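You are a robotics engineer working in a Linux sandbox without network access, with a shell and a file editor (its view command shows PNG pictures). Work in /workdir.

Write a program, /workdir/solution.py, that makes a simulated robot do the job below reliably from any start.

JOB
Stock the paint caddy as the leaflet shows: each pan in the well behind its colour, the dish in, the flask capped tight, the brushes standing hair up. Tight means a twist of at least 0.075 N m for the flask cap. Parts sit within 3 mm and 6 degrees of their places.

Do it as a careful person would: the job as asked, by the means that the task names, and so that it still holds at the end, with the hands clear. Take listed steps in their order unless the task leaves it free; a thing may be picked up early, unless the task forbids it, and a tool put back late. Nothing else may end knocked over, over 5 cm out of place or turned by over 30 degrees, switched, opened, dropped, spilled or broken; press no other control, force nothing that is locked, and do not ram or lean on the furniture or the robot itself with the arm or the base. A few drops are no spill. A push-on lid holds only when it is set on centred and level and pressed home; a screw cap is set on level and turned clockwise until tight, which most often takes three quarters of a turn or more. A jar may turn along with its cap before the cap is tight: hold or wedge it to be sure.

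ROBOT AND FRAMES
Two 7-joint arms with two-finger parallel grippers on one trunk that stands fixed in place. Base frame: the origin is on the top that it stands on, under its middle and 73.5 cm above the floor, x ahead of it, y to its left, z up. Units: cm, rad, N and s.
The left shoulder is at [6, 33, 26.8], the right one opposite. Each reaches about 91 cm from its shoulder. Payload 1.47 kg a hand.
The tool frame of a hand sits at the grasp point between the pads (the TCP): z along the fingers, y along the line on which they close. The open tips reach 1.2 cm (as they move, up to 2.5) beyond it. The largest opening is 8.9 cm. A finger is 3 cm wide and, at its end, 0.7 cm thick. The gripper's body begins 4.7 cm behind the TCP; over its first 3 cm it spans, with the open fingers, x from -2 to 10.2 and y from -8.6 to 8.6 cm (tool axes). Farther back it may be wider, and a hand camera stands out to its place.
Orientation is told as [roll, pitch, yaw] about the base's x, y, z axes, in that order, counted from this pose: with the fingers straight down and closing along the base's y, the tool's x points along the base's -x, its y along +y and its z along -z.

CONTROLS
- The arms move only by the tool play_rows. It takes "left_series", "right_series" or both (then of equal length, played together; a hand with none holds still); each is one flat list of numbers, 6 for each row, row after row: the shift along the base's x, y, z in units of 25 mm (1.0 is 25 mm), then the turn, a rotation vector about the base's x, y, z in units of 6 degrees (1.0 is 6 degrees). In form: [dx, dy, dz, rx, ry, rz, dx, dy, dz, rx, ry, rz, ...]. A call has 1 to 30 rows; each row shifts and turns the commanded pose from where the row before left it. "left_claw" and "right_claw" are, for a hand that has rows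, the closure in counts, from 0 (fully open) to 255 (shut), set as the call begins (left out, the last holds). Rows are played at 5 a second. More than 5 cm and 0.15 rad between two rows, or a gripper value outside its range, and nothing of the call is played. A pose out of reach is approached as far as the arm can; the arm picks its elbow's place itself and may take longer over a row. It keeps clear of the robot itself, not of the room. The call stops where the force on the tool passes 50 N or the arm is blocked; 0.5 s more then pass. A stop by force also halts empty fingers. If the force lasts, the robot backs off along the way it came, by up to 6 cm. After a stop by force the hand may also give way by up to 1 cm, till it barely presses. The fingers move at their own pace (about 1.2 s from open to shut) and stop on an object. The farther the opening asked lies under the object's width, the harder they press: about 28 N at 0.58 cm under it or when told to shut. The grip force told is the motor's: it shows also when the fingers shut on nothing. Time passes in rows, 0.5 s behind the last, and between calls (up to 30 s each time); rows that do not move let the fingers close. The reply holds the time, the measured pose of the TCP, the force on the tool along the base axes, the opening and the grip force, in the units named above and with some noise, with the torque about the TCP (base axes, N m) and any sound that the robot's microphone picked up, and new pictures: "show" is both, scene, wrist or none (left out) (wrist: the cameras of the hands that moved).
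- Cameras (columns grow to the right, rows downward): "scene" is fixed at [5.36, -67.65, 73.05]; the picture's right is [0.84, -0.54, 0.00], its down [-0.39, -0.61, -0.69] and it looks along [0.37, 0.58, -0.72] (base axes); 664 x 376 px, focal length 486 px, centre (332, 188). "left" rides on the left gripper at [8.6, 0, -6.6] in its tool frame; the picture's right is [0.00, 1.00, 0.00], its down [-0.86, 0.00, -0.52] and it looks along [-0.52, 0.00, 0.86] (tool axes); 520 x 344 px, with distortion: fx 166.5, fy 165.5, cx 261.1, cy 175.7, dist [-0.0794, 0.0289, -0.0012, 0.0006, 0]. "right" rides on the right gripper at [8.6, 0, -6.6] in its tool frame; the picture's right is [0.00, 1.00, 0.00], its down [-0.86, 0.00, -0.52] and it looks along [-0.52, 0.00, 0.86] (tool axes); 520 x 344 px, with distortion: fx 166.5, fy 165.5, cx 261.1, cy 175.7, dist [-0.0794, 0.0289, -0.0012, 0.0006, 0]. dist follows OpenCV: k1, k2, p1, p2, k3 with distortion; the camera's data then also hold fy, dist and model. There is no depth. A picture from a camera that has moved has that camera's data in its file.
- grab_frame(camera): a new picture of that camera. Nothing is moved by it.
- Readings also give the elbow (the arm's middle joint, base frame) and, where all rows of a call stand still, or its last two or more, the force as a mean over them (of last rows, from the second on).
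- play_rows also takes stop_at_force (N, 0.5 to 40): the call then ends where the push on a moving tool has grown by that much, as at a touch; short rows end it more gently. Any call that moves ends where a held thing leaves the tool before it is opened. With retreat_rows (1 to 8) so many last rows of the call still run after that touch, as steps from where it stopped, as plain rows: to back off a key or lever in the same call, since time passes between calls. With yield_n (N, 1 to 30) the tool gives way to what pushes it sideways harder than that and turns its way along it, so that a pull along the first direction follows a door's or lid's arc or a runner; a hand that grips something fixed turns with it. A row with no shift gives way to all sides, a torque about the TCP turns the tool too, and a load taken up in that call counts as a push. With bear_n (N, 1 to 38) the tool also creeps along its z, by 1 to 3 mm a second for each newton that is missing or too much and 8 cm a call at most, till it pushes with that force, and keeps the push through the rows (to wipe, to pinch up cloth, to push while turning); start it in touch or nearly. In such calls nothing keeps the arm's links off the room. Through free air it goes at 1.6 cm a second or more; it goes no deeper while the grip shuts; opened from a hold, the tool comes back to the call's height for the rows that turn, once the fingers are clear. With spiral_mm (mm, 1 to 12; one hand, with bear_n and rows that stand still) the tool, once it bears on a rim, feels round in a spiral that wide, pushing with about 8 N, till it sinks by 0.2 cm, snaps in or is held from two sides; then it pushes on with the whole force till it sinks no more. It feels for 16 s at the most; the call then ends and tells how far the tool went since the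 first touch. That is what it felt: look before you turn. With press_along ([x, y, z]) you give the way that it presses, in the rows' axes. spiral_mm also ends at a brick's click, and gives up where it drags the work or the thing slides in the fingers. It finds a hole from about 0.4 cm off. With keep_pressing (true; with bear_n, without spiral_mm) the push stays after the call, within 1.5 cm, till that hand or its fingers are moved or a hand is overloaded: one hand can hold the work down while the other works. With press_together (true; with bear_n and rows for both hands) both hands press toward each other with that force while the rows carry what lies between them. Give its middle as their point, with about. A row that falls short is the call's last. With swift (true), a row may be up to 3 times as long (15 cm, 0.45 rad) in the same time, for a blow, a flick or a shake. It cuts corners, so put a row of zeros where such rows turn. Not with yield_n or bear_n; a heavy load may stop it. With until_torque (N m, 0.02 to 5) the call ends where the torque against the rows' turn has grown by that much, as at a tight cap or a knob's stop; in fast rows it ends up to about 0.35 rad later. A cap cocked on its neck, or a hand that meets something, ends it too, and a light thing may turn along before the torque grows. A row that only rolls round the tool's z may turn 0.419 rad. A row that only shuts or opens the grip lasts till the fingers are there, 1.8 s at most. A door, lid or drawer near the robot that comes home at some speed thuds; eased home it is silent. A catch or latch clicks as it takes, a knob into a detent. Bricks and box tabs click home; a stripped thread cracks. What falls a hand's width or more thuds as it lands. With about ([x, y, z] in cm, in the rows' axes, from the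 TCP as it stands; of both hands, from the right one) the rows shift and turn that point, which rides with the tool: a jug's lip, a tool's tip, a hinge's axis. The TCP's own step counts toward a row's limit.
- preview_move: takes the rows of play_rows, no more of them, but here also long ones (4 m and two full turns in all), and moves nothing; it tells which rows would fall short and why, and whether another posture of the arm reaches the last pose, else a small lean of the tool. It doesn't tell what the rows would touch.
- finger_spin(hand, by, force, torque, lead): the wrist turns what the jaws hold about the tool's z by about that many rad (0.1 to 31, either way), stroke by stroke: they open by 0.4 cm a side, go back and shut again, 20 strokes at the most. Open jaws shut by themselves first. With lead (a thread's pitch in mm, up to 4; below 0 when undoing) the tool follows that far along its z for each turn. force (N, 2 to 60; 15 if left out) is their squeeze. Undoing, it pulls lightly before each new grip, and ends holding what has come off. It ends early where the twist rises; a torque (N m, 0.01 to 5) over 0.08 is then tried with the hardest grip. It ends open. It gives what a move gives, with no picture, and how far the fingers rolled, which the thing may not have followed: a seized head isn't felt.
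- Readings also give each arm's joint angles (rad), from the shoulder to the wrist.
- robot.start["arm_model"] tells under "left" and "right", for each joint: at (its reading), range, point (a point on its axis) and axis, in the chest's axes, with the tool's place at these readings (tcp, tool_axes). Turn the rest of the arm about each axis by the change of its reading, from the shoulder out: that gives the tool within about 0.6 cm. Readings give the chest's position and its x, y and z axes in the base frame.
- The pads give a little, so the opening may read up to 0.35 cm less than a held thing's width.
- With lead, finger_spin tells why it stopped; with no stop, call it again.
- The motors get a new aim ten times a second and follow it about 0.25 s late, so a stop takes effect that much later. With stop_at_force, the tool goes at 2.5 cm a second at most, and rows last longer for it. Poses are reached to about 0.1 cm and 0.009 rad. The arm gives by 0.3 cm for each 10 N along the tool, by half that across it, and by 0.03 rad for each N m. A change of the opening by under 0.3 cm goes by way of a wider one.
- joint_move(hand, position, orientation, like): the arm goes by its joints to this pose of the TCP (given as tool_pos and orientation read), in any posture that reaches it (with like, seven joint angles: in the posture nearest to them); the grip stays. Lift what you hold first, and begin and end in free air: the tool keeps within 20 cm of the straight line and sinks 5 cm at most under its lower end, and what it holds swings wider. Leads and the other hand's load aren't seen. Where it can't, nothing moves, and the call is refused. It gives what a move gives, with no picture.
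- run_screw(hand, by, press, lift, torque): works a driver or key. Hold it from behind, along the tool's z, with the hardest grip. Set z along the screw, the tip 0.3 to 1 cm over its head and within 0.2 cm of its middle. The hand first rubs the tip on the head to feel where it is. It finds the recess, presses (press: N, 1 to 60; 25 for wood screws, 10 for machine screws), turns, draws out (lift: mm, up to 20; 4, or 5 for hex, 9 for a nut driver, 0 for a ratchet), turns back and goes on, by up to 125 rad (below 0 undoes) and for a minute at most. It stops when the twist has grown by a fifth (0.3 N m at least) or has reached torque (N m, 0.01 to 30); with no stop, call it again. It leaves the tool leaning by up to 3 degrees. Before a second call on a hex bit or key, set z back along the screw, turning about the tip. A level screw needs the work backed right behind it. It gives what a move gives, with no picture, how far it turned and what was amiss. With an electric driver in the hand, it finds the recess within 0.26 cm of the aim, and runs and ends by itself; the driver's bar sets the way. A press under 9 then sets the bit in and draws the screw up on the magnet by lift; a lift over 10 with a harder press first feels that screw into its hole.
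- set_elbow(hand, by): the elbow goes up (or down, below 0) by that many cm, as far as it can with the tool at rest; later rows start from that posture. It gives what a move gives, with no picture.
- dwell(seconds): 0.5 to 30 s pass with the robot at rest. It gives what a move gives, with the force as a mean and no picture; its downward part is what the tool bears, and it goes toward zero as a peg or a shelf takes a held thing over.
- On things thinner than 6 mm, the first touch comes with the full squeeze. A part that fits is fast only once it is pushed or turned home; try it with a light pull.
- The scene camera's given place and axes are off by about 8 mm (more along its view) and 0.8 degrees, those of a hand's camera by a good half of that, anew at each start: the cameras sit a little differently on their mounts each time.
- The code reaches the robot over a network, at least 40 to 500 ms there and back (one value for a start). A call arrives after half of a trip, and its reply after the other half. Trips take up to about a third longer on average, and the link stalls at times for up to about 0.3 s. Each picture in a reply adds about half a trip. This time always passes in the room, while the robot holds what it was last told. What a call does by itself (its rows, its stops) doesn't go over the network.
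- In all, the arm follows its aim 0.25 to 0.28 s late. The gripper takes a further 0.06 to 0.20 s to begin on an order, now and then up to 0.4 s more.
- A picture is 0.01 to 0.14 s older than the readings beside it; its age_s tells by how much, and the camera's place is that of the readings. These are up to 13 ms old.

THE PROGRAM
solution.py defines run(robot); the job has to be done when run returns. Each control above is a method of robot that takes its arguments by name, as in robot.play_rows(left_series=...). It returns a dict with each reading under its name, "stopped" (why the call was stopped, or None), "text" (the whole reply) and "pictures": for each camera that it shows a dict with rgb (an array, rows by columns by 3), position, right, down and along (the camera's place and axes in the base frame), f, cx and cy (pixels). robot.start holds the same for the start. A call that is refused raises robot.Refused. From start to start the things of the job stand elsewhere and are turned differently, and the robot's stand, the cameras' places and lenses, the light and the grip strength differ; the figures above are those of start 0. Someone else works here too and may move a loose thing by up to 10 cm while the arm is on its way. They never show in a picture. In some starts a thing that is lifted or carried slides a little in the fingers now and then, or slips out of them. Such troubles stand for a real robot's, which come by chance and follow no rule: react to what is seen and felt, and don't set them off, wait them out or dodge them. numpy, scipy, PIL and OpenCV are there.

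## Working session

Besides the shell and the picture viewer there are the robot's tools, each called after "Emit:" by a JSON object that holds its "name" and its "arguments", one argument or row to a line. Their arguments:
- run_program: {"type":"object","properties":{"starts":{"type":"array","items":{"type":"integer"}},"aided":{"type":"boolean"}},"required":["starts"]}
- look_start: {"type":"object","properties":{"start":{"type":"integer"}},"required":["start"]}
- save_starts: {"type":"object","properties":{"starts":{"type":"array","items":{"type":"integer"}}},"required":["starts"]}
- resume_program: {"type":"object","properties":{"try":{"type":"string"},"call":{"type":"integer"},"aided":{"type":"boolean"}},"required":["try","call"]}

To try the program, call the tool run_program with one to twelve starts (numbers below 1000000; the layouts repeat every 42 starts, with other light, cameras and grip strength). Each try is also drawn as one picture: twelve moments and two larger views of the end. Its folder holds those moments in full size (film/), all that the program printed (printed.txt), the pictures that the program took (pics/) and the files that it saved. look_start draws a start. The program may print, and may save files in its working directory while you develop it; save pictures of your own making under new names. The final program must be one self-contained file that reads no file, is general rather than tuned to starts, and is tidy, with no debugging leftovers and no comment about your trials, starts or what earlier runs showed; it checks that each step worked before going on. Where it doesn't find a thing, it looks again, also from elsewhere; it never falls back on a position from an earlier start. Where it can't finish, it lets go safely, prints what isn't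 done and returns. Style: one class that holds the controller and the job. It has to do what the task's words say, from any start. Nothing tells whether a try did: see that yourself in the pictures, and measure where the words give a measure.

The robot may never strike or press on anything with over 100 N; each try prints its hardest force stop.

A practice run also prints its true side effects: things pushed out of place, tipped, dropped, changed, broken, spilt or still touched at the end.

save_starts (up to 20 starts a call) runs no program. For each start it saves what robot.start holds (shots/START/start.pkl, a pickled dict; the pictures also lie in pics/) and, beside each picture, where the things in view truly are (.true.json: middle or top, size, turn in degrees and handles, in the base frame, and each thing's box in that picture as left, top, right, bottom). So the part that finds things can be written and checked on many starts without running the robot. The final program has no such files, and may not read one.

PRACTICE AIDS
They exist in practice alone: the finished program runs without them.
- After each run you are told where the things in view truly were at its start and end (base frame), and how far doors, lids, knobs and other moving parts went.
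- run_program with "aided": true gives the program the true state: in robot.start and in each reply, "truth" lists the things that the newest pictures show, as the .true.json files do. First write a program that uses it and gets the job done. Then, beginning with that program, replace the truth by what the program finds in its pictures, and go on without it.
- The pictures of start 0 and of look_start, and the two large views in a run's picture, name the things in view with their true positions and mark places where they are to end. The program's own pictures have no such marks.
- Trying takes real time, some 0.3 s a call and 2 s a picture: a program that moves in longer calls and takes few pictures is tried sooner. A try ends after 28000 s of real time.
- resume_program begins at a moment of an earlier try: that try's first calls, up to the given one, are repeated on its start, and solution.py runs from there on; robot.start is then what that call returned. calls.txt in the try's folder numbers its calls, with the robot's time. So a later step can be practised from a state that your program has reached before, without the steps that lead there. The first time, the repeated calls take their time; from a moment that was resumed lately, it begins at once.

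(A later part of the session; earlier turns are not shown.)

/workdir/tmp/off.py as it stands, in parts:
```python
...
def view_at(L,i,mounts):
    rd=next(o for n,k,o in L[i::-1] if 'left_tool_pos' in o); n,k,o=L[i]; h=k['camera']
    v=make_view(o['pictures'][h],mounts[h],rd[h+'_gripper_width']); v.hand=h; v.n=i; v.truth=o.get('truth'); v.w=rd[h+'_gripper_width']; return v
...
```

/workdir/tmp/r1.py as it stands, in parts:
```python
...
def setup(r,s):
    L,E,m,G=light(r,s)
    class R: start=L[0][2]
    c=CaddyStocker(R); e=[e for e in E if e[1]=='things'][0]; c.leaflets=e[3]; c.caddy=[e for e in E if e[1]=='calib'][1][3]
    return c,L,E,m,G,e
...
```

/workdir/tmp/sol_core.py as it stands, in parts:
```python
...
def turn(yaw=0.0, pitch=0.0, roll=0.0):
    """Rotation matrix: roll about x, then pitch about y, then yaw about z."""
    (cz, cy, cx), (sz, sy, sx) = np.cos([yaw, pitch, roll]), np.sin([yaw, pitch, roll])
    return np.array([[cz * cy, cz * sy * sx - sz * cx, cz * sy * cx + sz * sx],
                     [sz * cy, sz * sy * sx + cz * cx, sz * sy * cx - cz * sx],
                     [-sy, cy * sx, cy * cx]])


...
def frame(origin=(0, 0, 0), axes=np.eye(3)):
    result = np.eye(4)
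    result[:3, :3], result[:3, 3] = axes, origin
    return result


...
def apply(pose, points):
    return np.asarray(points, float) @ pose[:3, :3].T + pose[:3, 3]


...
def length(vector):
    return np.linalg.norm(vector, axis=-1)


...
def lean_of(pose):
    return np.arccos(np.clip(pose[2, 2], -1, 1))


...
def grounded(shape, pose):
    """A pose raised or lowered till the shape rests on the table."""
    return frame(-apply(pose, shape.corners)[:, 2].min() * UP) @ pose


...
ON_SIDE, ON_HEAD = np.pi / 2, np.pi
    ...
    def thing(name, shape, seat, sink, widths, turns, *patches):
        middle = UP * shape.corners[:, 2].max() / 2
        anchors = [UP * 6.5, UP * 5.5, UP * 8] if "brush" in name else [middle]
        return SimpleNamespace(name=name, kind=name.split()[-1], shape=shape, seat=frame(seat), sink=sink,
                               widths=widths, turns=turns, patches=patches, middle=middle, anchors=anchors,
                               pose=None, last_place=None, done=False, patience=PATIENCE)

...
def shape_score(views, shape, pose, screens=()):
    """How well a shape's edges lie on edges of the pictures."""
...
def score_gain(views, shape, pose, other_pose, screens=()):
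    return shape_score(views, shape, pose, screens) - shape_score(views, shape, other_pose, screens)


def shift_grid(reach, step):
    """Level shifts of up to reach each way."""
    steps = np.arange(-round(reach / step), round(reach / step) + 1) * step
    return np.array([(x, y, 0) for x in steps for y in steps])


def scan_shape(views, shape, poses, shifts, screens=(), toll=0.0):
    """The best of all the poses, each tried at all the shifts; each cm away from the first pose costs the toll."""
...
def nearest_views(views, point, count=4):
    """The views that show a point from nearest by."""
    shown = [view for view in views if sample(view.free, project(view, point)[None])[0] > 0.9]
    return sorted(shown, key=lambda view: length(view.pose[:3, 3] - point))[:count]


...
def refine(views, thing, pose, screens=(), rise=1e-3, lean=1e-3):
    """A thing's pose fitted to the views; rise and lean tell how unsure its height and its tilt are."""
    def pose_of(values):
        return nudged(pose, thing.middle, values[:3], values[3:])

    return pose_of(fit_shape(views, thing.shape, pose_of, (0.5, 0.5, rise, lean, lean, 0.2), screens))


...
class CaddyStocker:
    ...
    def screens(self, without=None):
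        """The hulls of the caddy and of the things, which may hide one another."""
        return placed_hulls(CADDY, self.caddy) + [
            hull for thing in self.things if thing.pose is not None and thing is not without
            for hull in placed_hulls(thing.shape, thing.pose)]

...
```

```bash
cd /workdir && cat src/40_ctrl.py src/50_see.py
```

```text
# ---------------------------------------------------------------- the controller and the job

class CaddyStocker:
    """The controller of both arms, and the job."""

    def __init__(self, robot):
        self.robot, self.readings = robot, robot.start
        chest = frame(robot.start["chest position"], np.transpose(robot.start["chest axes"]))
        self.arms = {hand: SimpleNamespace(
            chest=chest, base=apply(chest, model["point"][0])[:2], side=np.sign(model["axis"][0][2]),
            points=np.array(model["point"]), axes=unit(np.array(model["axis"])), angles=np.array(model["at"]),
            limits=np.array(model["range"]), tool=frame(model["tcp"], np.transpose(model["tool_axes"])),
            mount=np.zeros(6), aim=self.tool(hand), settled=1, load=None, grasp=None, hold=None)
            for hand, model in robot.start["arm_model"].items()}
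        self.things, self.caddy, self.leaflets = list_things(), None, []
        self.bare_places, self.failed_stances, self.strains, self.cap_is_tight = [], [], {}, False

    # ------------------------------------------------------------ moving

    def tool(self, hand):
        roll, pitch, yaw = self.readings[hand + "_orientation"]
        return frame(self.readings[hand + "_tool_pos"], turn(yaw, pitch, roll) @ FINGERS_DOWN)

    def opening(self, hand):
        return self.readings[hand + "_gripper_width"]

    def holds(self, hand, thing):
        """Whether the jaws stand about as far apart as the thing is wide, one way or another."""
        return max(min(thing.widths) - 0.45, min(thing.widths) / 3) < self.opening(hand) < length(thing.widths) + 0.25

    def stance(self, hand):
        return stance_of(self.arms[hand].aim)

    def polar(self, hand, stance):
        """A stance counted about the arm's base."""
        offset = stance[:2] - self.arms[hand].base
        return np.r_[length(offset), heading(offset), stance[2:4], (stance[4] - heading(offset)) % (2 * np.pi)]

    def from_polar(self, hand, polar):
        radius, bearing, z, pitch, yaw = polar
        return np.r_[self.arms[hand].base + radius * turn(bearing)[:2, 0], z, pitch, bearing + yaw]

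    def take_reply(self, hand, reply, aim=None):
        """Note the readings, the commanded pose and a load that has slipped; tells whether the hand is at its aim.

        The commanded pose starts anew at the tool after a call that was cut short.
        """
        self.readings, arm = reply, self.arms[hand]
        tool, whole = self.tool(hand), aim is not None and not reply["stopped"]
        if whole:
            shift, spin = (tool - aim)[:3, 3], spin_of(tool[:3, :3] @ aim[:3, :3].T)
            whole = length(shift) < 0.5 and length(spin) < 0.03
        arm.settled = min(arm.settled + 1, 5) if whole else 1
        arm.aim = nudged(aim, (0, 0, 0), shift / arm.settled, spin / arm.settled) if whole else tool
        if arm.load and not self.holds(hand, arm.load):
            arm.load.last_place, arm.load = (arm.load.last_place + tool[:3, 3]) / 2, None
            return False
        if arm.load:
            arm.load.last_place = apply(tool @ arm.hold, arm.load.middle)
        return whole

    def play(self, hand, stances, **options):
        """One call with a row for each stance; tells whether the hand got to the last one."""
        poses = [self.arms[hand].aim] + [tool_frame(stance) for stance in stances]
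        rows = [np.r_[(after - before)[:3, 3] / 2.5, np.degrees(spin_of(after[:3, :3] @ before[:3, :3].T)) / 6]
                for before, after in zip(poses, poses[1:])]
        reply = self.robot.play_rows(**{hand + "_series": np.ravel(rows).tolist()}, **options)
        return self.take_reply(hand, reply, None if "bear_n" in options else poses[-1])

    def move(self, hand, stances, step=3.0, **options):
        """Move straight through the stances; tells whether the hand got to the last one."""
        way = subdivide([self.stance(hand), *stances], step, 0.13)
        return all(self.play(hand, way[first:first + 24], **options) for first in range(0, len(way), 24))

    def grip(self, hand, opening):
        claw = int(np.clip(round((FULL_OPENING - opening) / OPENING_PER_COUNT), 0, 255))
        self.readings = self.robot.play_rows(**{hand + "_series": [0.0] * 12, hand + "_claw": claw})

    def fixtures(self):
        """Shapes and poses of the robot's columns, the leaflets and the caddy, which may be all but touched."""
        return ([(COLUMN, frame((*arm.base, 0))) for arm in self.arms.values()] + [(POLE, frame((2, 0, 0)))]
                + [(LEAFLET, pose) for pose in self.leaflets]
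                + ([] if self.caddy is None else [(CADDY, self.caddy @ frame(-0.2 * UP))]))

    def missing(self):
        """The things that are neither at a known place nor in a hand."""
        return [thing for thing in self.things
                if thing.pose is None and all(thing is not arm.load for arm in self.arms.values())]

    def obstacles(self, without=None):
        """Shapes and poses of all that is in the way; a brush that was lost from sight may stand in its hole."""
        known = [(thing.shape, thing.pose) for thing in self.things if thing.pose is not None and thing is not without]
        return self.fixtures() + known + [(thing.shape, self.seat(thing)) for thing in self.missing()
                                          if thing.kind == "brush" and thing.last_place is not None]

    def gap(self, shape, pose, without=None):
        """How much room a shape has at a pose."""
        corners = apply(pose, shape.corners)
        gap, low, high = corners[:, 2].min() + 0.2, corners.min(0) - 3, corners.max(0) + 3
        for other, other_pose in self.obstacles(without):
            bounds = apply(other_pose, other.corners)
            if gap > 0 and (bounds.min(0) < high).all() and (low < bounds.max(0)).all():
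                gap = min(gap, gap_between(shape, pose, other, other_pose))
        return gap

    def is_clear(self, hand, poses, room, opening=None):
        """Whether the hand and its load have that much room at all the poses."""
        arm = self.arms[hand]
        parts = [(hand_shape(round(opening or self.opening(hand), 1)), np.eye(4))]
        parts += [(arm.load.shape, arm.hold)] if arm.load else []
        return all(self.gap(shape, pose @ hold) > room for pose in poses for shape, hold in parts)

    def way_up(self, hand, stance, height):
        """The way from a stance up to a height and out to where the elbow can stand upright, and that posture."""
        polar = np.maximum(self.polar(hand, stance), (BESIDE_COLUMN, -np.inf, height, -np.inf, -np.inf))
        top = self.from_polar(hand, polar)
        for radius in np.arange(max(polar[0], 24), max(polar[0], 40) + 1, 2):
            gate = self.from_polar(hand, np.r_[radius, polar[1:]])
            angles, play = upright_posture(self.arms[hand], gate)
            if play > 0.15:
                return [top, gate], angles
        return [top], None

    def swing(self, hand, stance):
        """Go to a stance by the joints, with the elbow upright; tells whether the robot found a way."""
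        try:
            reply = self.robot.joint_move(hand=hand, position=stance[:3].tolist(),
                                          orientation=[0.0, float(stance[3]), float(wrap(stance[4]))],
                                          like=upright_posture(self.arms[hand], stance)[0].tolist())
        except self.robot.Refused:
            return False
        self.arms[hand].settled = 5
        self.take_reply(hand, reply, tool_frame(stance))
        return True

    def travel(self, hand, target, opening=None):
        """Go up as far as need be, across and gently down to the target; tells whether the hand got there."""
        arm, load = self.arms[hand], self.arms[hand].load
        for height in TRANSIT_HEIGHTS[hand] + np.arange(0, 19, 3):
            leaving, _ = self.way_up(hand, self.stance(hand), height)
            arriving, angles = self.way_up(hand, target, height)
            if angles is None:
                return False
            legs = [stance for leg in (leaving, arriving) for stance in subdivide(leg, 2.0, 1.0)]
            self.move(hand, leaving if self.is_clear(hand, map(tool_frame, legs), 0.2) else leaving[:1])
            if arm.load is not load:
                return False
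            if opening is not None and abs(opening - self.opening(hand)) > 0.15:
                self.grip(hand, opening)
            now = np.array(self.readings[hand + "_joint angles"])
            arc = [arm_chain(arm, now + share * (angles - now))[0] for share in np.linspace(0.1, 0.9, 13)]
            if self.is_clear(hand, map(tool_frame, legs), 0.2) and self.is_clear(hand, arc, 1.5):
                break
        if not self.swing(hand, arriving[-1]):
            _, bearing, _, _, yaw = (self.polar(hand, self.stance(hand)) + self.polar(hand, target)) / 2
            self.move(hand, self.way_up(hand, self.stance(hand), 24)[0])
            if not (self.swing(hand, self.from_polar(hand, (36, bearing, 26, 0, yaw))) and arm.load is load
                    and self.swing(hand, self.way_up(hand, target, 24)[0][-1])):
                return False
        if arm.load is not load or self.readings["stopped"]:
            return False
        way = [self.stance(hand), np.r_[arriving[0][:2], self.stance(hand)[2], target[3:]], target]
        return all(length((end - start)[:3]) < 0.2 or self.move(hand, [end], stop_at_force=10)
                   for start, end in zip(way, way[1:]))

    def park(self, hand):
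        target = self.from_polar(hand, PARKS[hand])
        if length((self.stance(hand) - target)[:3]) > 2:
            self.travel(hand, target, FULL_OPENING)

    def make_way(self, hand):
        """Park the hand that is not this one."""
        self.park(HANDS[1 - HANDS.index(hand)])

    # ------------------------------------------------------------ seeing

    def look(self, hand):
        picture = self.robot.grab_frame(camera=hand)["pictures"][hand]
        return make_view(picture, self.arms[hand].mount, self.opening(hand))

    def look_from(self, hand, polars):
        """Views from these stances, or from higher up and nearer to the arm where there is no room."""
        self.make_way(hand)
        arm, views = self.arms[hand], []
        for radius, bearing, z, pitch, yaw in polars:
            for step in np.arange(0, 16, 2):
                stance = self.from_polar(hand, (max(radius - step, min(radius, 30)), bearing, z + step, pitch, yaw))
                if self.elbow_room(hand, stance) > 3 and self.is_clear(hand, [tool_frame(stance)], 2, FULL_OPENING):
                    break
            self.travel(hand, stance, None if arm.load else FULL_OPENING)
            views.append(self.look(hand))
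        return views

    def look_around(self, hand, point):
        """Views of a point from four sides, at two slants, from above whatever may stand there."""
        radius, bearing = self.polar(hand, np.r_[point[:3], 0, 0])[:2]
        lowest, polars = 0 if self.on_caddy(point) else TRANSIT_HEIGHTS[hand], []
        if any(thing.kind == "brush" and thing.done for thing in self.things):
            lowest = ABOVE_BRUSHES
        for outward, across, z, pitch, yaw in ROUND_VIEWS:
            reach = np.clip(radius + outward, 28, 52)
            polars.append((reach, bearing + across / reach, max(z, lowest), pitch, yaw))
        return self.look_from(hand, polars)

    def screens(self, without=None):
        """The hulls of the caddy and of the things, which may hide one another."""
        return placed_hulls(CADDY, self.caddy) + [
            hull for thing in self.things if thing.pose is not None and thing is not without
            for hull in placed_hulls(thing.shape, thing.pose)]

    def seat(self, thing):
        return self.caddy @ thing.seat

    def is_vacant(self, seat):
        return all(thing.pose is None or length((thing.pose - seat)[:3, 3]) > 1 for thing in self.things)

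    def on_caddy(self, points):
        return (abs(apply(inverse(self.caddy), points)[..., :2]) < CADDY.corners.max(0)[:2]).all(-1)

    def note(self, thing, pose):
        """Take down where a thing is, or with None that this is not known, and whether it is done."""
        thing.pose, thing.done = pose, False
        if pose is not None:
            thing.last_place = apply(pose, thing.middle)
            thing.done = misfit(thing, pose, self.seat(thing)) < 0.1 and (thing.kind != "cap" or self.cap_is_tight)

    def move_caddy(self, pose):
        """Take down a new pose of the caddy and of all that is on it."""
        riders = [thing for thing in self.things if thing.pose is not None and self.on_caddy(thing.last_place)]
        change, self.caddy = pose @ inverse(self.caddy), pose
        for thing in riders:
            self.note(thing, change @ thing.pose)

    def find_caddy(self, hand, calibrate=False):
        """Fit the caddy, and if asked the hand's camera, to the caddy's marks; returns the views, if they agree."""
        arm, place = self.arms[hand], self.caddy[:3, 3]
        for attempt in range(4):
            views = self.look_around(hand, place)
            for anew in (False, True):
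                caddy, mount = spot_caddy(views) if anew else self.caddy, np.zeros(6) if calibrate else None
                for reach in (1.3, 0.6, 0.3):
                    caddy, mount, agreeing, expected = fit_caddy(views, caddy, reach, mount)
                if agreeing >= max(24 if calibrate else 10, expected / 4):
                    self.move_caddy(caddy)
                    arm.mount = mount if calibrate else arm.mount
                    return views
            place = spot_caddy(views + (self.look_from(hand, SURVEYS[hand]) if attempt else []))[:3, 3]
        return []

    def track_caddy(self, views, load=()):
        """Tells whether the caddy is still about where it was, by its marks, which it follows, or by its outline."""
        screens = [*self.screens(), *load]
        caddy, _, agreeing, expected = fit_caddy(views, self.caddy, 0.5, screens=screens)
        if agreeing >= max(3, expected / 3):
            self.move_caddy(caddy)
            return True
        return expected < 12 and shape_score(views, CADDY, self.caddy, screens[1:]) > (0.3 if agreeing else 0.5)

    def find_things(self, views, grid, anyhow):
        """Place those of the missing things that the views show over a grid, lying as usual or else anyhow."""
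        for _, group in itertools.groupby(self.missing(), lambda thing: id(thing.shape)):
            group, rests = list(group), []
            tilts, floors = (ways[:None if anyhow else 1] for ways in WAYS_TO_LIE[group[0].kind])
            for floor in floors:
                allowed = self.on_caddy(grid) == (floor >= CADDY_TOP)
                for hull in (hull for shape, pose in self.obstacles() for hull in placed_hulls(shape, pose)):
                    allowed[allowed] = outside(hull, grid[allowed] + (floor + 0.5) * UP)
                rests += [(tilt, grid + floor * UP, allowed, 0.17 + 0.08 * anyhow + 0.05 * (tilt != tilts[0]))
                          for tilt in tilts]
            for thing, pose in identify(views, group, rests, self.screens(), self.caddy[:3, 3]):
                near = nearest_views(views, apply(pose, thing.middle))
                self.note(thing, fit_tilt(near, thing, pose, self.screens()) if anyhow else pose)

    def survey(self):
        """Find the caddy, calibrate both cameras on it and find the rest; tells whether the caddy was found."""
        views = self.look_from("right", SURVEYS["right"])
        self.caddy = spot_caddy(views)
        close = self.find_caddy("right", calibrate=True)
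        if not close:
            return False
        for view in views:
            remount(view, self.arms["right"].mount)
        views += close
        self.leaflets = find_leaflets(views)
        close = self.find_caddy("left", calibrate=True)
        if close:
            views += close + self.look_from("left", SURVEYS["left"])
            self.leaflets = find_leaflets(views)
        self.find_things(views, map_grid(), anyhow=False)
        self.bare_places = [thing.last_place[:2] for thing in self.things
                            if thing.pose is not None and thing.kind != "brush"]
        return True

    def find_again(self, views, thing):
        """The thing's pose in views from close by, or None if it is not about where it should be."""
        screens, yaws = self.screens(thing), (0, *np.arange(-4, 5) / 10) if thing.turns < 12 else (0,)
        poses = [nudged(thing.pose, thing.middle, spin=yaw * UP) for yaw in yaws]
        pose = refine(views, thing, scan_shape(views, thing.shape, poses, shift_grid(0.6, 0.1), screens, 0.05), screens)
        shown = shape_score(views, thing.shape, pose, screens) > 0.2 and colour_miss(views, thing, pose, screens) < 0.5
        return pose if shown else None

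    def find_in_seat(self, views, thing, seat):
        """The seat if the views show the thing in it, its pose if it is caught on the rim there, or else None.

        A brush may lean in its hole, and the clear flask has but faint edges.
        """
        screens, pose = self.screens(thing), seat
        if thing.kind == "brush":
            poses = [nudged(seat, UP, spin=lean) for lean in shift_grid(0.08, 0.01)]
            pose = scan_shape(views, thing.shape, poses, np.zeros((1, 3)), screens)
        merit = shape_score(views, thing.shape, pose, screens) - 0.3 * colour_miss(views, thing, pose, screens)
        if merit < {"flask": 0.0, "brush": 0.22}.get(thing.kind, 0.14) + 0.06 * (not thing.done):
            return None
        return fit_perch(views, thing, seat, screens) if thing.kind in ("pan", "dish") else seat

    def review(self, spot=None):
        """Look around a spot, or over the whole table, and take down anew where the caddy and the things there are."""
        hand = "right" if spot is not None and spot[1] < 5 else "left"
        if spot is None:
            views = self.look_from("right", SURVEYS["right"]) + self.look_from("left", SURVEYS["left"])
        else:
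            views = self.look_around(hand, spot)
        if not self.track_caddy(views):
            views += self.find_caddy(hand)
        for thing in self.things:
            close = spot is not None and thing.pose is not None and length((thing.last_place - spot)[:2]) < 14
            near = nearest_views(views, thing.last_place) if close else []
            if len(near) > 1 and self.on_caddy(thing.last_place):
                self.note(thing, self.find_in_seat(near, thing, thing.pose) if thing.done else None)
            elif len(near) > 1:
                self.note(thing, self.find_again(near, thing))
        for thing in self.missing():
            for seat in (self.seat(other) for other in (thing, *self.things) if other.shape is thing.shape):
                near = nearest_views(views, apply(seat, thing.middle))
                if thing.pose is None and len(near) > 1 and self.is_vacant(seat):
                    self.note(thing, self.find_in_seat(near, thing, seat))
        self.find_things(views, map_grid() if spot is None else map_grid(spot, 17, 17), anyhow=True)

    def persist(self, thing):
        """Count one more try at a thing; tells whether there is patience and time left for it."""
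        thing.patience -= 1
        return thing.patience >= 0 and self.readings["t"] < self.robot.start["t"] + TIME_LIMIT

    def search(self, thing):
        """Look for a thing where it was last, on the caddy, over the whole table and round about, till it is found."""
        last = self.caddy[:3, 3] if thing.last_place is None else thing.last_place
        round_about = [last + turn(yaw) @ (10, 10, 0) for yaw in np.arange(4) * np.pi / 2]
        for spot in (last, self.caddy[:3, 3], None, *round_about):
            if thing.pose is None and self.persist(thing):
                self.review(spot)
```

```bash
cd /workdir && cat src/60_plan.py src/70_handle.py src/99_run.py
```

```text
    # ------------------------------------------------------------ planning

    def elbow_room(self, hand, stance):
        """How far a stance keeps out of the zone around the other arm's base."""
        return min(length(stance[:2] - arm.base) for other, arm in self.arms.items() if other != hand) - 22

    def strain(self, hand, stance, openings, without=None):
        """A cost for standing there, at these openings, with cramped fingers and joints; infinite if it will not do.

        A hand that has its load already makes do with less room than was planned for.
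        """
        pose = tool_frame(stance)
        least_gap, least_play = (0.1, -0.05) if self.arms[hand].load else (0.25, -0.02)
        key = (hand, openings, without is None, *np.round(pose[:3], 2).ravel())
        if key not in self.strains:
            self.strains[key], room = np.inf, self.elbow_room(hand, stance)
            failed = any(other == hand and length((stance - bad)[:3]) < 1.5 and length(wrap((stance - bad)[3:])) < 0.1
                         for other, bad in self.failed_stances)
            gap = -1 if failed or room < 0 else 3
            for opening in openings:
                gap = min(gap, self.gap(hand_shape(opening), pose, without)) if gap > least_gap else gap
            play = upright_posture(self.arms[hand], stance)[1] if gap > least_gap else -1
            if play > least_play and self.way_up(hand, stance, TRANSIT_HEIGHTS[hand])[1] is not None:
                self.strains[key] = (1.5 * max(0.7 - gap, 0) + 15 * max(0.12 - play, 0) + 0.5 * max(4 - room, 0)
                                     + 0.03 * (self.polar(hand, stance)[4] - np.pi) ** 2)
        return self.strains[key]

    def free_place(self, hand, thing):
        """The place on the table, among those where things stood, with the most room for a hand."""
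        area = cv2.convexHull(np.float32(self.bare_places or [self.caddy[:2, 3]]))
        places = [np.array([x, y]) for x in np.arange(16, 46, 1.5) for y in np.arange(-70, 20, 1.5)
                  if cv2.pointPolygonTest(area, (x, y), True) > -1.5]
        edges = np.vstack([apply(pose, shape.points)[:, :2] for shape, pose in self.obstacles(thing)])

        def merit(place):
            radii = {name: length(place - arm.base) for name, arm in self.arms.items()}
            room = -99 if self.on_caddy(np.r_[place, 0]) else min(length(edges - place).min(), 9)
            return room - 0.5 * max(28 - min(radii.values()), 0) - 0.05 * max(radii[hand], 35)

        return max(places, key=merit)

    def goals(self, thing, grasp, place):
        """Poses that a held thing can be given, with costs: in its seat, or else at a place on the table.

        There it may stand upright or lie on its side, which is half the way up from its head.
        """
        if place is None:
            seat = self.seat(thing) @ frame(UP * THREAD_LENGTH * (thing.kind == "cap"))
            return [(0, seat @ frame(axes=turn(yaw))) for yaw in np.arange(thing.turns) * 2 * np.pi / thing.turns]
        goals, line = [], tool_frame(grasp.stance)[:3, 1] @ grasp.squared[:3, :3]
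        for quarter, yaw in itertools.product((0, 1, -1), np.arange(12) * np.pi / 6):
            goal = frame((*place, 0), turn(yaw) @ spun(quarter * ON_SIDE * line)) @ frame(-thing.middle)
            if bool(quarter) == (thing.kind == "brush") or (quarter and grasp.squared[2, 2] < -0.5):
                goals.append((3.0 * abs(quarter), grounded(thing.shape, goal)))
        return goals

    def best_setting(self, hand, thing, grasp, hold, place):
        """The cost, the goal and the stance with which a held thing is best set down, or None."""
        ways, (shut, opened) = [], np.round((grasp.width, grasp.width + RELEASE_ROOM), 1)
        for cost, goal in self.goals(thing, grasp, place):
            stance = stance_of(goal @ inverse(hold))
            if not (0.6 if place is None and thing.kind == "brush" else -0.7) < stance[3] < 1.45:
                continue
            fall = max(0.15 - apply(tool_frame(stance), hand_shape(opened).corners)[:, 2].min(), 0)
            if fall < 0.8 and (place is None or self.gap(thing.shape, frame(UP) @ goal, thing) > 1):
                stance, goal = raised(stance, fall), frame(fall * UP) @ goal
                cost += pitch_cost(stance[3]) + 3 * fall + self.strain(hand, stance, (shut, opened), thing)
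                ways += [(cost, goal, stance)] if np.isfinite(cost) else []
        return min(ways, key=lambda way: way[0], default=None)

    def plan(self, thing):
        """The best hand and grasp to bring a thing to its seat or else to a free place, and that place; or None."""
        self.strains = {}
        handy = "left" if thing.kind == "brush" else "right"
        ways = [(grasp.cost + 3 * (hand != handy), hand, grasp) for grasp in list_grasps(thing) for hand in HANDS]
        ways.sort(key=lambda way: way[0])
        best, free = (np.inf, None), self.free_place(handy, thing)
        staged = thing.pose[2, 2] > 0.9 and length(thing.pose[:2, 3] - free) < 2
        for place, detour in ((None, 0), (free, 6))[:1 if staged else 2]:
            for cost, hand, grasp in ways:
                if cost + detour > best[0] - (3 if thing.kind == "brush" and not detour else 1):
                    break
                if not grasp.exact and place is None:
                    continue
                cost += detour + self.strain(hand, grasp.stance, (grasp.opening,))
                if cost < best[0] - 0.5:
                    hold = inverse(tool_frame(grasp.stance)) @ grasp.squared
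                    setting = self.best_setting(hand, thing, grasp, hold, place)
                    if setting and cost + setting[0] < best[0]:
                        best = (cost + setting[0], (hand, grasp, place))
        return best[1]

    # ------------------------------------------------------------ handling

    def back_off(self, hand):
        self.move(hand, [backed(self.stance(hand), STAND_OFF)])

    def is_square(self, hand, grasp):
        """Whether the jaws lie flat on the sides that they were meant to close on."""
        return -0.45 < self.opening(hand) - grasp.width < 0.25

    def pick(self, hand, thing, grasp):
        """Look at the thing from close by, then take hold of it; tells whether it is held."""
        arm, planned = self.arms[hand], thing.pose
        self.make_way(hand)
        if not self.travel(hand, backed(grasp.stance, STAND_OFF), grasp.opening):
            self.failed_stances.append((hand, grasp.stance))
            return False
        self.note(thing, self.find_again([self.look(hand)], thing))
        if thing.pose is None:
            return False
        stance = stance_of(thing.pose @ inverse(planned) @ tool_frame(grasp.stance))
        self.move(hand, [backed(stance, STAND_OFF - 1), stance], stop_at_force=6)
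        there = length(self.tool(hand)[:3, 3] - stance[:3]) < (0.3 if self.readings["stopped"] else 0.6)
        if there:
            self.grip(hand, 0)
        if not there or not self.holds(hand, thing):
            self.failed_stances.append((hand, grasp.stance))
            self.grip(hand, grasp.opening)
            self.back_off(hand)
            return False
        if thing.kind == "cap" and thing.last_place[2] > thing.seat[2, 3]:
            self.take_reply(hand, self.robot.finger_spin(hand=hand, by=-30.0, lead=-THREAD_PITCH_MM))
            stance, self.cap_is_tight = self.stance(hand), False
        short = apply(inverse(self.tool(hand)), stance[:3]) * (1, 0, 1)
        gripped = grasp.squared if self.is_square(hand, grasp) else planned
        hold = frame(short) @ inverse(tool_frame(grasp.stance)) @ gripped
        arm.hold = fit_hold(self.look(hand), thing, hold, grasp.anchor, sideways=True)
        arm.load, arm.grasp, thing.pose = thing, grasp, None
        return True

    def lower(self, hand, stance, sink, attempt):
        """Lower the load to a stance through a rim that is sink above it; tells whether it bears there.

        Where it stops short it is pressed. From the second attempt on it is also felt for in a spiral,
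        except for a brush, which would pivot in the jaws.
        """
        arm = self.arms[hand]
        feel, highest = attempt > 0 and arm.load.kind != "brush", stance[2] + (sink * (0.3 + 0.04 * attempt) or 0.4)
        self.move(hand, [raised(stance, sink + 0.5)], stop_at_force=10)
        if not arm.load or self.move(hand, [raised(stance, -0.8)], step=0.25, stop_at_force=3):
            return False
        for options in ({}, {"spiral_mm": 4})[:1 + feel]:
            if sink and arm.load and self.tool(hand)[2, 3] > min(highest, stance[2] + 0.3):
                self.play(hand, [self.stance(hand)] * round(2 + 4 * sink), bear_n=8, press_along=[0, 0, -1], **options)
        return bool(arm.load) and self.tool(hand)[2, 3] < highest

    def put(self, hand, place):
        """Bring the load into its seat, or to a place on the table, and keep hold of it; tells whether it is there.

        After two misses the aim goes to and fro along the jaws, the way in which the load is hardest to see.
        """
        arm, thing = self.arms[hand], self.arms[hand].load
        sink, found_at = thing.sink if place is None else 0.0, -2
        for attempt, probe in enumerate((0, 0, 0.25, -0.25, 0.5, -0.5, 0)):
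            self.strains = {}
            setting = arm.load and self.best_setting(hand, thing, arm.grasp, arm.hold, place)
            if not setting:
                return False
            _, goal, stance = setting
            goal, hover = inverse(self.caddy) @ goal, raised(stance, sink + 1.5)
            change = hover - self.stance(hand)
            near = length(change[:2]) < 1.5 and length(wrap(change[3:])) < 0.2
            if not (self.move(hand, [hover]) if near else self.travel(hand, hover)):
                self.failed_stances += [(hand, stance)] if arm.load else []
                continue
            view = self.look(hand)
            arm.hold = fit_hold(view, thing, arm.hold, arm.grasp.anchor, sideways=False)
            tracked = place is not None or self.track_caddy([view], placed_hulls(thing.shape, view.tool @ arm.hold))
            if not tracked and attempt != found_at + 1:
                found_at = attempt if self.find_caddy(hand) else found_at
                continue
            aim = frame(probe * turn(stance[4])[:, 0]) @ self.caddy @ goal @ inverse(arm.hold)
            if self.lower(hand, stance_of(aim), sink, attempt):
                return True
            self.move(hand, [raised(self.stance(hand), hover[2] - self.stance(hand)[2])])
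        return False

    def let_go(self, hand):
        """Ease the jaws, so that a brush settles between them, then open them."""
        arm = self.arms[hand]
        thing, arm.load, width = arm.load, None, max(arm.grasp.width, self.opening(hand))
        if thing.kind == "brush":
            self.grip(hand, self.opening(hand) + 0.32)
        self.grip(hand, width + RELEASE_ROOM)

    def set_aside(self, hand):
        """Put the load on a free place, or else lower it where it is, and let go."""
        arm, thing = self.arms[hand], self.arms[hand].load
        staged = self.put(hand, self.free_place(hand, thing))
        if arm.load and not staged:
            self.move(hand, [raised(self.stance(hand), -self.stance(hand)[2])], stop_at_force=3)
        if arm.load:
            self.note(thing, grounded(thing.shape, self.tool(hand) @ arm.hold) if staged else None)
            self.let_go(hand)
            self.back_off(hand)

    def tighten(self, hand, cap):
        """Screw the cap down until a fresh grip finds it tight at once; tells whether it does."""
        anchor = apply(self.seat(cap), cap.middle)
        grip = grasp_stance(anchor + (THREAD_LENGTH - 0.4) * UP, 0, self.stance(hand)[4], cap.widths[0], 0)
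        self.move(hand, [grip], stop_at_force=5)
        for _ in range(4):
            reply = self.robot.finger_spin(hand=hand, by=24.0, torque=CAP_TORQUE, lead=THREAD_PITCH_MM)
            self.take_reply(hand, reply)
            if "torque" in (reply["stopped"] or "") and abs(reply["fingers rolled"]) < 0.3:
                return True
        return False

    def deliver(self, hand, direct):
        """Put the load in its seat and check it there; set it aside if it is to be or has to be grasped anew."""
        arm, thing = self.arms[hand], self.arms[hand].load
        direct = direct and self.is_square(hand, arm.grasp)
        if direct and self.put(hand, None):
            self.let_go(hand)
            if thing.kind == "cap":
                self.cap_is_tight = self.tighten(hand, thing)
            self.note(thing, self.seat(thing))
            self.back_off(hand)
            views = [self.look(hand)]
            tracked = self.track_caddy(views)
            if not (tracked and thing.done and self.find_in_seat(views, thing, thing.pose) is thing.pose):
                self.review(thing.last_place)
        elif arm.load:
            self.set_aside(hand)
            if direct:
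                self.review(self.seat(thing)[:3, 3])

    def stock(self, thing):
        """Bring one thing to its seat, trying again after what goes wrong on the way."""
        self.failed_stances = []
        while not thing.done:
            self.search(thing)
            way = self.plan(thing) if thing.pose is not None and not thing.done and self.persist(thing) else None
            if way is None:
                return
            hand, grasp, place = way
            if self.pick(hand, thing, grasp):
                self.deliver(hand, direct=place is None)
            elif thing.pose is not None:
                self.review(thing.last_place)

    def stock_all(self):
        """Go through the leaflet's steps and inspect the caddy; what is amiss then gets a second round."""
        flask = next(thing for thing in self.things if thing.kind == "flask")
        for _ in range(2):
            for thing in self.missing():
                self.search(thing)
            for kind, step in itertools.groupby(self.things, lambda thing: thing.kind):
                for thing in list(step) * 2 if kind != "cap" or flask.done else ():
                    self.stock(thing)
            self.review(self.caddy[:3, 3])
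            if all(thing.done for thing in self.things):
                return

    def work(self):
        try:
            if self.survey():
                self.stock_all()
        except self.robot.Refused as refusal:
            print(f"The robot refused a move: {refusal}")
        for hand in HANDS:
            if self.arms[hand].load:
                self.set_aside(hand)
            self.park(hand)
        for thing in self.things:
            if not thing.done:
                wanted = "screwed on tight" if thing.kind == "cap" else "in its place"
                print(f"Not done: the {thing.name} is not {wanted}.")


def run(robot):
    CaddyStocker(robot).work()
```

```bash
cd /workdir && cat tmp/rec.py tmp/dbg.py tmp/main.py; echo ------; cat tmp/s11.py; echo -----; cat tmp/p2.py; ls runs | tail -30; df -h /workdir | tail -1
```

```text
class _Rec:
    """development only: records every call"""
    def __init__(s,r):
        import pickle; s.pk=pickle; s.n=0; s.truth=None; s.refused=None; s.last=None
        s.r=r; s.start=r.start; s.Refused=r.Refused; s.f=open('log.pkl','wb'); s.pk.dump(('start',{},r.start),s.f)
    def __getattr__(s,n):
        def call(**k):
            s.refused=None
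            if s.n>=850: raise RuntimeError('call cap')
            try: o=getattr(s.r,n)(**k)
            except s.Refused as e: s.refused=str(e); print('   REFUSED',n,e); raise
            s.n+=1; s.last=(n,k); s.pk.dump((n,k,o),s.f); s.f.flush()
            if o.get('sound') or 'microphone' in o.get('text','') or 'heard' in o.get('text',''): print('   SOUND',s.n,[l for l in o['text'].split('\n') if 'sound' in l or 'heard' in l or 'microph' in l])
            if o.get('stopped') and not any(w in o['stopped'] for w in ('as much as was asked','sank and bears','twist at the wrist')): print('   STOP',s.n,n,o['stopped'])
            if n=='grab_frame': s.truth=o.get('truth')
            return o
        return call


def instrument(robot,c):
    import pickle,traceback,time
    np.set_printoptions(suppress=True,precision=2,linewidth=250)
    ev=open('ev.pkl','wb'); last={}
    def P(*a): print('[%d %.0fs]'%(robot.n,c.readings['t']),*a)
    def pp(p): return None if p is None else (p[:3,3],round(float(np.degrees(heading(p[:,0]))),1),'tilt',round(float(np.degrees(lean_of(p))),1))
    def tr(name):
        T=robot.truth or []; key=name.replace(' pan',' paint pan')
        return [(t['centre'],t['yaw'],t['tilt']) for t in T if t['name'].endswith(key)]
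    def hook(name,fn,pre=None):
        if not hasattr(c,name): return
        old=getattr(c,name)
        def new(*a,**k):
            if pre: pre(*a,**k)
            t=time.process_time(); r=old(*a,**k); last['dt']=time.process_time()-t
            try: fn(r,*a,**k)
            except Exception: traceback.print_exc()
            return r
        setattr(c,name,new)
    def dump(*a): pickle.dump((robot.n,)+a,ev); ev.flush()
    def snap(): return {t.name:(t.pose,t.done,t.last_place) for t in c.things}
    def state(tag='state'): dump(tag,c.caddy,c.leaflets,snap())
    hook('find_caddy',lambda r,h,**k:(P('CADDY',h,k,len(r),pp(c.caddy),c.arms[h].mount.round(3).tolist()),dump('calib',h,c.caddy,c.arms[h].mount)))
    hook('survey',lambda r:(P('found; missing',[t.name for t in c.things if t.pose is None],'leaflets',[pp(p)[:2] for p in c.leaflets]),dump('things',{t.name:t.pose for t in c.things},c.leaflets)))
    def rv(r,spot=None):
        ch=[]
        for t in c.things:
            p,d,_=last['snap'][t.name]
            if (p is None)!=(t.pose is None) or d!=t.done or (p is not None and misfit(t,p,t.pose)>.5 and not d): ch.append((t.name,None if t.pose is None else (t.last_place,pp(t.pose)[1:]),t.done,tr(t.name)))
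        P('REVIEW',spot,'changed',ch,'missing',[t.name for t in c.missing()],'dt %.1f'%last['dt']); state()
    hook('review',rv,lambda spot=None:(last.update(snap=snap()),dump('before',c.caddy,c.leaflets,snap(),spot)))
    hook('plan',lambda r,t,*a,**k:P('PLAN',t.name,None if r is None else (r[0],c.polar(r[0],r[1].stance),r[1].width,float(r[1].opening),'' if r[2] is None else ('STAGE',r[2])),'dt %.1f'%last['dt']))
    hook('travel',lambda r,h,t,*a:None if r else P('  travel FAILED',h,t,c.stance(h),c.readings['stopped'],robot.refused))
    def fa(r,v,t):
        p0=t.pose; p=p0 if r is None else r; sc=c.screens(t)
        if len(v)==1 or r is None: P('  again',t.name,'ok' if r is not None else 'LOST',len(v),apply(p,t.middle),'d',(p-p0)[:2,3],'sc %.2f miss %.2f'%(shape_score(v,t.shape,p,sc),colour_miss(v,t,p,sc)),tr(t.name)); dump('again',t.name,p0,r)
    hook('find_again',fa)
    hook('pick',lambda r,h,t,g:None if r else P('  pick FAILED w',c.opening(h),c.tool(h)[:3,3],c.readings['stopped']))
    g=globals(); old_fit=g['fit_hold']
    def mh(v,t,h0,anchor,sideways):
        r=old_fit(v,t,h0,anchor,sideways); ac=np.cross(v.tool[:3,1],UP); pt=t.middle*(t.kind!='brush')
        d=apply(v.tool@r,pt)-apply(v.tool@h0,pt); a=spin_of(r[:3,:3]@h0[:3,:3].T)[1]; T=tr(t.name)
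        e=(T[0][0]-apply(v.tool@r,t.middle)) if T else None
        P('  hold','A' if sideways else 'B',np.array([d@ac,d[2]]),'%.1f deg'%np.degrees(a),'sc %.2f'%shape_score([v],t.shape,v.tool@r),'' if e is None else ('true-est',np.array([e@ac,e@v.tool[:3,1],e[2]]),T[0][2])); dump('hold',t.name,h0,r,sideways)
        return r
    g['fit_hold']=mh
    hook('track_caddy',lambda r,*a:(P('  caddy',r if r else 'UNTRACKED',pp(c.caddy)[:2]) if not r or length((c.caddy-last.get('cad',c.caddy))[:2,3])>.08 else None,last.update(cad=c.caddy)))
    hook('lower',lambda r,h,s,d,a:P('  lower',r if r else 'FAILED','err',c.tool(h)[:3,3]-s[:3],'pitch %.2f'%s[3],'SPIRAL' if 'spiral_mm' in robot.last[1] else 'PRESS' if 'bear_n' in robot.last[1] else '',(c.readings['stopped'] or '')[32:70]))
    hook('put',lambda r,h,*a:None if r else P('  put FAILED w',c.opening(h),c.readings['stopped']))
    hook('set_aside',lambda r,h:P('  SET ASIDE'))
    def mp(r,v,t,seat):
        if t.pose is None and r is None: return
        sc=c.screens(t)
        if len(v)==1 or r is not seat or t.pose is None: P('  placed',t.name,'True' if r is seat else 'UNSEATED' if r is None else 'PERCHED',len(v),'sc %.2f miss %.2f'%(shape_score(v,t.shape,seat,sc),colour_miss(v,t,seat,sc)),'seat',apply(seat,t.middle),tr(t.name))
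        if len(v)==1: dump('placed',t.name,seat,r); state()
    hook('find_in_seat',mp)
    hook('tighten',lambda r,h,t:P('  tighten',r,c.readings['stopped'],c.readings.get('fingers rolled'),c.readings.get('strokes'),c.tool(h)[:3,3]))
    return P,tr,hook,dump,state


def run(robot):
    import traceback
    robot=_Rec(robot); c=CaddyStocker(robot); P,*_=instrument(robot,c)
    try: c.work()
    except Exception: traceback.print_exc(); P('CRASH')
    print(('.'*99+'\n')*16); P('END', 'done',sum(t.done for t in c.things))
------
"perch gains, pans"
from r1 import *
import sol_core as S
G_={}
old=S.score_gain
def sg(*a):
    r=old(*a); G_['g']=r; G_['lean']=lean_of(a[2]); return r
S.score_gain=sg
for a in sys.argv[1:]:
    r,s=a.split('_'); c,L,E,m,G,e=setup(r,s); out=[]
    B=[i for i,ev in enumerate(E) if ev[1]=='before'][-1:]
    for i,ev in enumerate(E):
        end=next((x for x in E[i+1:] if x[1]=='state'),None)
        if end is None: break
        c.caddy=end[2]
        if i in B: idx=[g for g in G if ev[0]<g<=end[0]][:4]
        elif ev[1]=='placed' and ev[0]<520: idx=[ev[0]]
        else: continue
        vs=[view_at(L,g,m) for g in idx]; tru={t['name']:t for v in vs for t in v.truth or []}; st={}
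        for t in c.things:
            k=[x for n,x in tru.items() if n.endswith(t.name.replace(' pan',' paint pan'))]
            seat=c.seat(t); st[t.name]=k[0]['tilt'] if k and length(np.array(k[0]['centre'])-apply(seat,t.middle))<.8 else None
            t.pose=seat if st[t.name] is not None or end[4][t.name][1] else None; t.last_place=apply(seat,t.middle)
        for t in c.things:
            if t.kind not in ('pan',) or st[t.name] is None or (len(vs)==1 and t.name!=ev[2]): continue
            near=nearest_views(vs,t.last_place); scr=c.screens(t); p=S.fit_perch(near,t,c.seat(t),scr)
            out.append((len(vs),st[t.name]>3,round(G_['g'],3),round(float(np.degrees(G_['lean']))),round(shape_score(near,t.shape,c.seat(t),scr),2),t.name[:5],ev[0]))
            if st[t.name]>3: print('   fitted',apply(p,t.middle),np.degrees(lean_of(p)),colour_miss(near,t,c.seat(t),scr))
    for k in (1,4): print(s,k,'level',sorted([o[2:] for o in out if o[0]==k and not o[1]])[-3:],'ASLANT',[o[2:] for o in out if o[0]==k and o[1]],flush=True)
    del L
-----
from p1 import *
def sim(s,verbose=False):
    c=make(s); red=c.things[-1]
    if red.pose is not None:
        for t,d,r in ((c.things[-3],3.5,.2),(c.things[-2],-3.5,.1)):
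            side=unit(np.cross(UP,red.pose[:3,2])); t.pose=frame(red.pose[:3,2]*0+side*d+UP*r)@red.pose
    out=[]; t0=time.time()
    for t in c.things:
        if t.pose is None: 
            if t.kind!='cap': out.append(t.name+' unknown')
            t.pose=c.caddy@t.seat; continue
        for k in range(3):
            t1=time.time(); w=c.plan(t)
            if w is None: out.append('!!!! %s NO PLAN r=%.1f'%(t.name,length(t.pose[:2,3]-c.arms['right'].base))); break
            h,g,place=w; hold=inverse(tool_frame(g.stance))@g.squared; cost,goal,st=c.best_setting(h,t,g,hold,place)
            p0=upright_posture(c.arms[h],g.stance)[1]; p1=upright_posture(c.arms[h],st)[1]
            dep=apply(t.pose,g.anchor)[2]-apply(tool_frame(g.stance),hand_shape(round(g.width,1)).corners)[:,2].min()
            if verbose or place is not None or min(p0,p1)<.08 or (t.kind!='brush' and (abs(g.stance[3])>.55 or h=='left' or g.width==2)) or (t.kind=='brush' and (h=='right' or g.stance[3]!=-.5)) or time.time()-t1>4:
                out.append('%s %s%s r%.1f>%.1f p%.2f>%.2f w%.1f o%.1f d%.2f play %.2f %.2f %.0fs'%(t.name,h[0],'' if place is None else ' STAGE',c.polar(h,g.stance)[0],c.polar(h,st)[0],g.stance[3],st[3],g.width,g.opening,dep,p0,p1,time.time()-t1))
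            t.pose=goal
            if place is None: t.pose=c.caddy@t.seat; break
    print(s,'%.0fs'%(time.time()-t0),*out,sep='\n    ',flush=True)
if __name__=='__main__':
    a=sys.argv[1:]; v=a[0]=='v'
    for s in a[v:]: sim(int(s),v)
016_start47
016_start54
016_start57
016_start67
016_start74
017_start57
018_start47
018_start50
018_start54
018_start57
018_start63
018_start74
019_start43
019_start50
019_start54
019_start57
019_start63
019_start74
020_start101
020_start104
020_start107
020_start112
020_start118
020_start120
020_start122
020_start124
020_start84
020_start87
020_start88
020_start93
/dev/vda        252G  5.5G   76G   7% /
```

```bash
cd /workdir && cat tmp/r1.py && cat > tmp/s12.py <<'EOF'
"tipped gains, pans"
from r1 import *
import sol_core as S
def tipped(views,thing,seat,screens):
    poses=[seat@grounded(thing.shape, frame(axes=turn(0, tilt)) @ frame(-thing.middle)) for tilt in np.outer((-1, 1), np.linspace(0.55, ON_SIDE, 7)).ravel()]
    level=scan_shape(views,thing.shape,[seat],shift_grid(.15,.075),screens)
    out=[]
    for reach in (.15,.3):
        p=scan_shape(views,thing.shape,poses,shift_grid(reach,.075),screens)
        f=refine(views,thing,p,screens,rise=.3,lean=.1)
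        out+=[round(score_gain(views,thing.shape,p,level,screens),3),round(score_gain(views,thing.shape,f,level,screens),3),round(float(np.degrees(lean_of(f))))]
    return out
for a in sys.argv[1:]:
    r,s=a.split('_'); c,L,E,m,G,e=setup(r,s); out=[]
    B=[i for i,ev in enumerate(E) if ev[1]=='before'][-1:]
    for i,ev in enumerate(E):
        end=next((x for x in E[i+1:] if x[1]=='state'),None)
        if end is None: break
        c.caddy=end[2]
        if i in B: idx=[g for g in G if ev[0]<g<=end[0]][:4]
        elif ev[1]=='placed' and ev[0]<520: idx=[ev[0]]
        else: continue
        vs=[view_at(L,g,m) for g in idx]; tru={t['name']:t for v in vs for t in v.truth or []}; st={}
        for t in c.things:
            k=[x for n,x in tru.items() if n.endswith(t.name.replace(' pan',' paint pan'))]
            seat=c.seat(t); st[t.name]=k[0]['tilt'] if k and length(np.array(k[0]['centre'])-apply(seat,t.middle))<.8 else None
            t.pose=seat if st[t.name] is not None or end[4][t.name][1] else None; t.last_place=apply(seat,t.middle)
        for t in c.things:
            if t.kind not in ('pan',) or st[t.name] is None or (len(vs)==1 and t.name!=ev[2] and st[t.name]<3): continue
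            near=nearest_views(vs,t.last_place); scr=c.screens(t)
            if not near: continue
            out.append((len(vs),st[t.name]>3,*tipped(near,t,c.seat(t),scr),round(shape_score(near,t.shape,c.seat(t),scr),2),t.name[:5],ev[0]))
    for k in (1,4):
        lv=[o[2:] for o in out if o[0]==k and not o[1]]
        print(s,k,'level max',np.max([o[:6] for o in lv],0)[[0,1,3,4]] if lv else None,'min level',min([o[6] for o in lv],default=None),'ASLANT',[o[2:] for o in out if o[0]==k and o[1]],flush=True)
    del L
EOF
cd tmp && (timeout 550 python3 s12.py 020_112 020_87 020_88 020_93 & timeout 550 python3 s12.py 020_104 020_118 020_122 019_43; wait)
```

```text
"regression of the first survey"
from v import *
import time, sol_core as S
def setup(r,s):
    L,E,m,G=light(r,s)
    class R: start=L[0][2]
    c=CaddyStocker(R); e=[e for e in E if e[1]=='things'][0]; c.leaflets=e[3]; c.caddy=[e for e in E if e[1]=='calib'][1][3]
    return c,L,E,m,G,e
if __name__=='__main__':
  for a in sys.argv[1:]:
    r,s=a.split('_'); c,L,E,m,G,e=setup(r,s); vs=[view_at(L,i,m) for i in G if i<=e[0]]
    t0=time.time(); c.find_things(vs,map_grid(),False); dt=time.time()-t0
    d={t.name:(None if t.pose is None or e[2][t.name] is None else round(misfit(t,t.pose,e[2][t.name]),2)) for t in c.things}
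    sc=[]
    for t in c.things:
        if t.pose is not None:
            near=nearest_views(vs,t.last_place); sc.append((round(float(shape_score(near,t.shape,t.pose,c.screens(t))-.7*colour_miss(near,t,t.pose,c.screens(t))),2),t.name))
    print(a,'%.0fs'%dt,'diff',{k:v and float(v) for k,v in d.items() if v is None or v>.15},'worst',sorted(sc)[:4],flush=True)
    T=[v for k,v in truth(int(s)).items() if 'brush' in k]; t=c.things[-1]
    if T: print('   red brush err new',(t.last_place-T[0]['centre'])@t.pose[:3,:3],'old',(apply(e[2][t.name],t.middle)-T[0]['centre'])@t.pose[:3,:3])
104 1 level max [0.035 0.056 0.044 0.051] min level 0.42 ASLANT []
104 4 level max [-0.06  -0.009 -0.06  -0.012] min level 0.35 ASLANT []
112 1 level max [-0.005  0.012 -0.005  0.012] min level 0.45 ASLANT [(0.101, 0.099, 43, 0.101, 0.099, 43, 0.3, 'beige', 322), (0.125, 0.142, 41, 0.125, 0.142, 41, 0.27, 'beige', 341), (0.09, 0.075, 41, 0.09, 0.075, 41, 0.31, 'beige', 359), (0.169, 0.192, 62, 0.169, 0.192, 62, 0.19, 'beige', 376), (0.071, 0.088, 64, 0.071, 0.088, 64, 0.22, 'beige', 394), (0.022, 0.061, 60, 0.022, 0.061, 60, 0.25, 'beige', 415), (0.133, 0.131, 62, 0.133, 0.131, 62, 0.17, 'beige', 433), (0.178, 0.187, 49, 0.187, 0.194, 50, 0.27, 'beige', 451)]
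112 4 level max [-0.074  0.031 -0.052  0.031] min level 0.36 ASLANT [(0.05, 0.075, 59, 0.05, 0.075, 59, 0.27, 'beige', 451)]
118 1 level max [0.04  0.039 0.049 0.08 ] min level 0.41 ASLANT []
118 4 level max [-0.07   0.01  -0.036 -0.006] min level 0.34 ASLANT []
87 1 level max [0.029 0.025 0.029 0.025] min level 0.49 ASLANT []
87 4 level max [-0.061 -0.003 -0.056 -0.002] min level 0.36 ASLANT []
122 1 level max [0.067 0.044 0.067 0.044] min level 0.44 ASLANT []
122 4 level max [-0.072 -0.01  -0.059 -0.012] min level 0.36 ASLANT []
88 1 level max [0.031 0.075 0.026 0.075] min level 0.41 ASLANT []
88 4 level max [-0.044  0.007 -0.033  0.007] min level 0.32 ASLANT []
43 1 level max [0.02  0.023 0.02  0.023] min level 0.42 ASLANT []
43 4 level max [-0.045 -0.011 -0.045 -0.011] min level 0.35 ASLANT []
93 1 level max [0.01  0.031 0.01  0.072] min level 0.45 ASLANT []
93 4 level max [-0.042  0.02  -0.042  0.026] min level 0.35 ASLANT []
```

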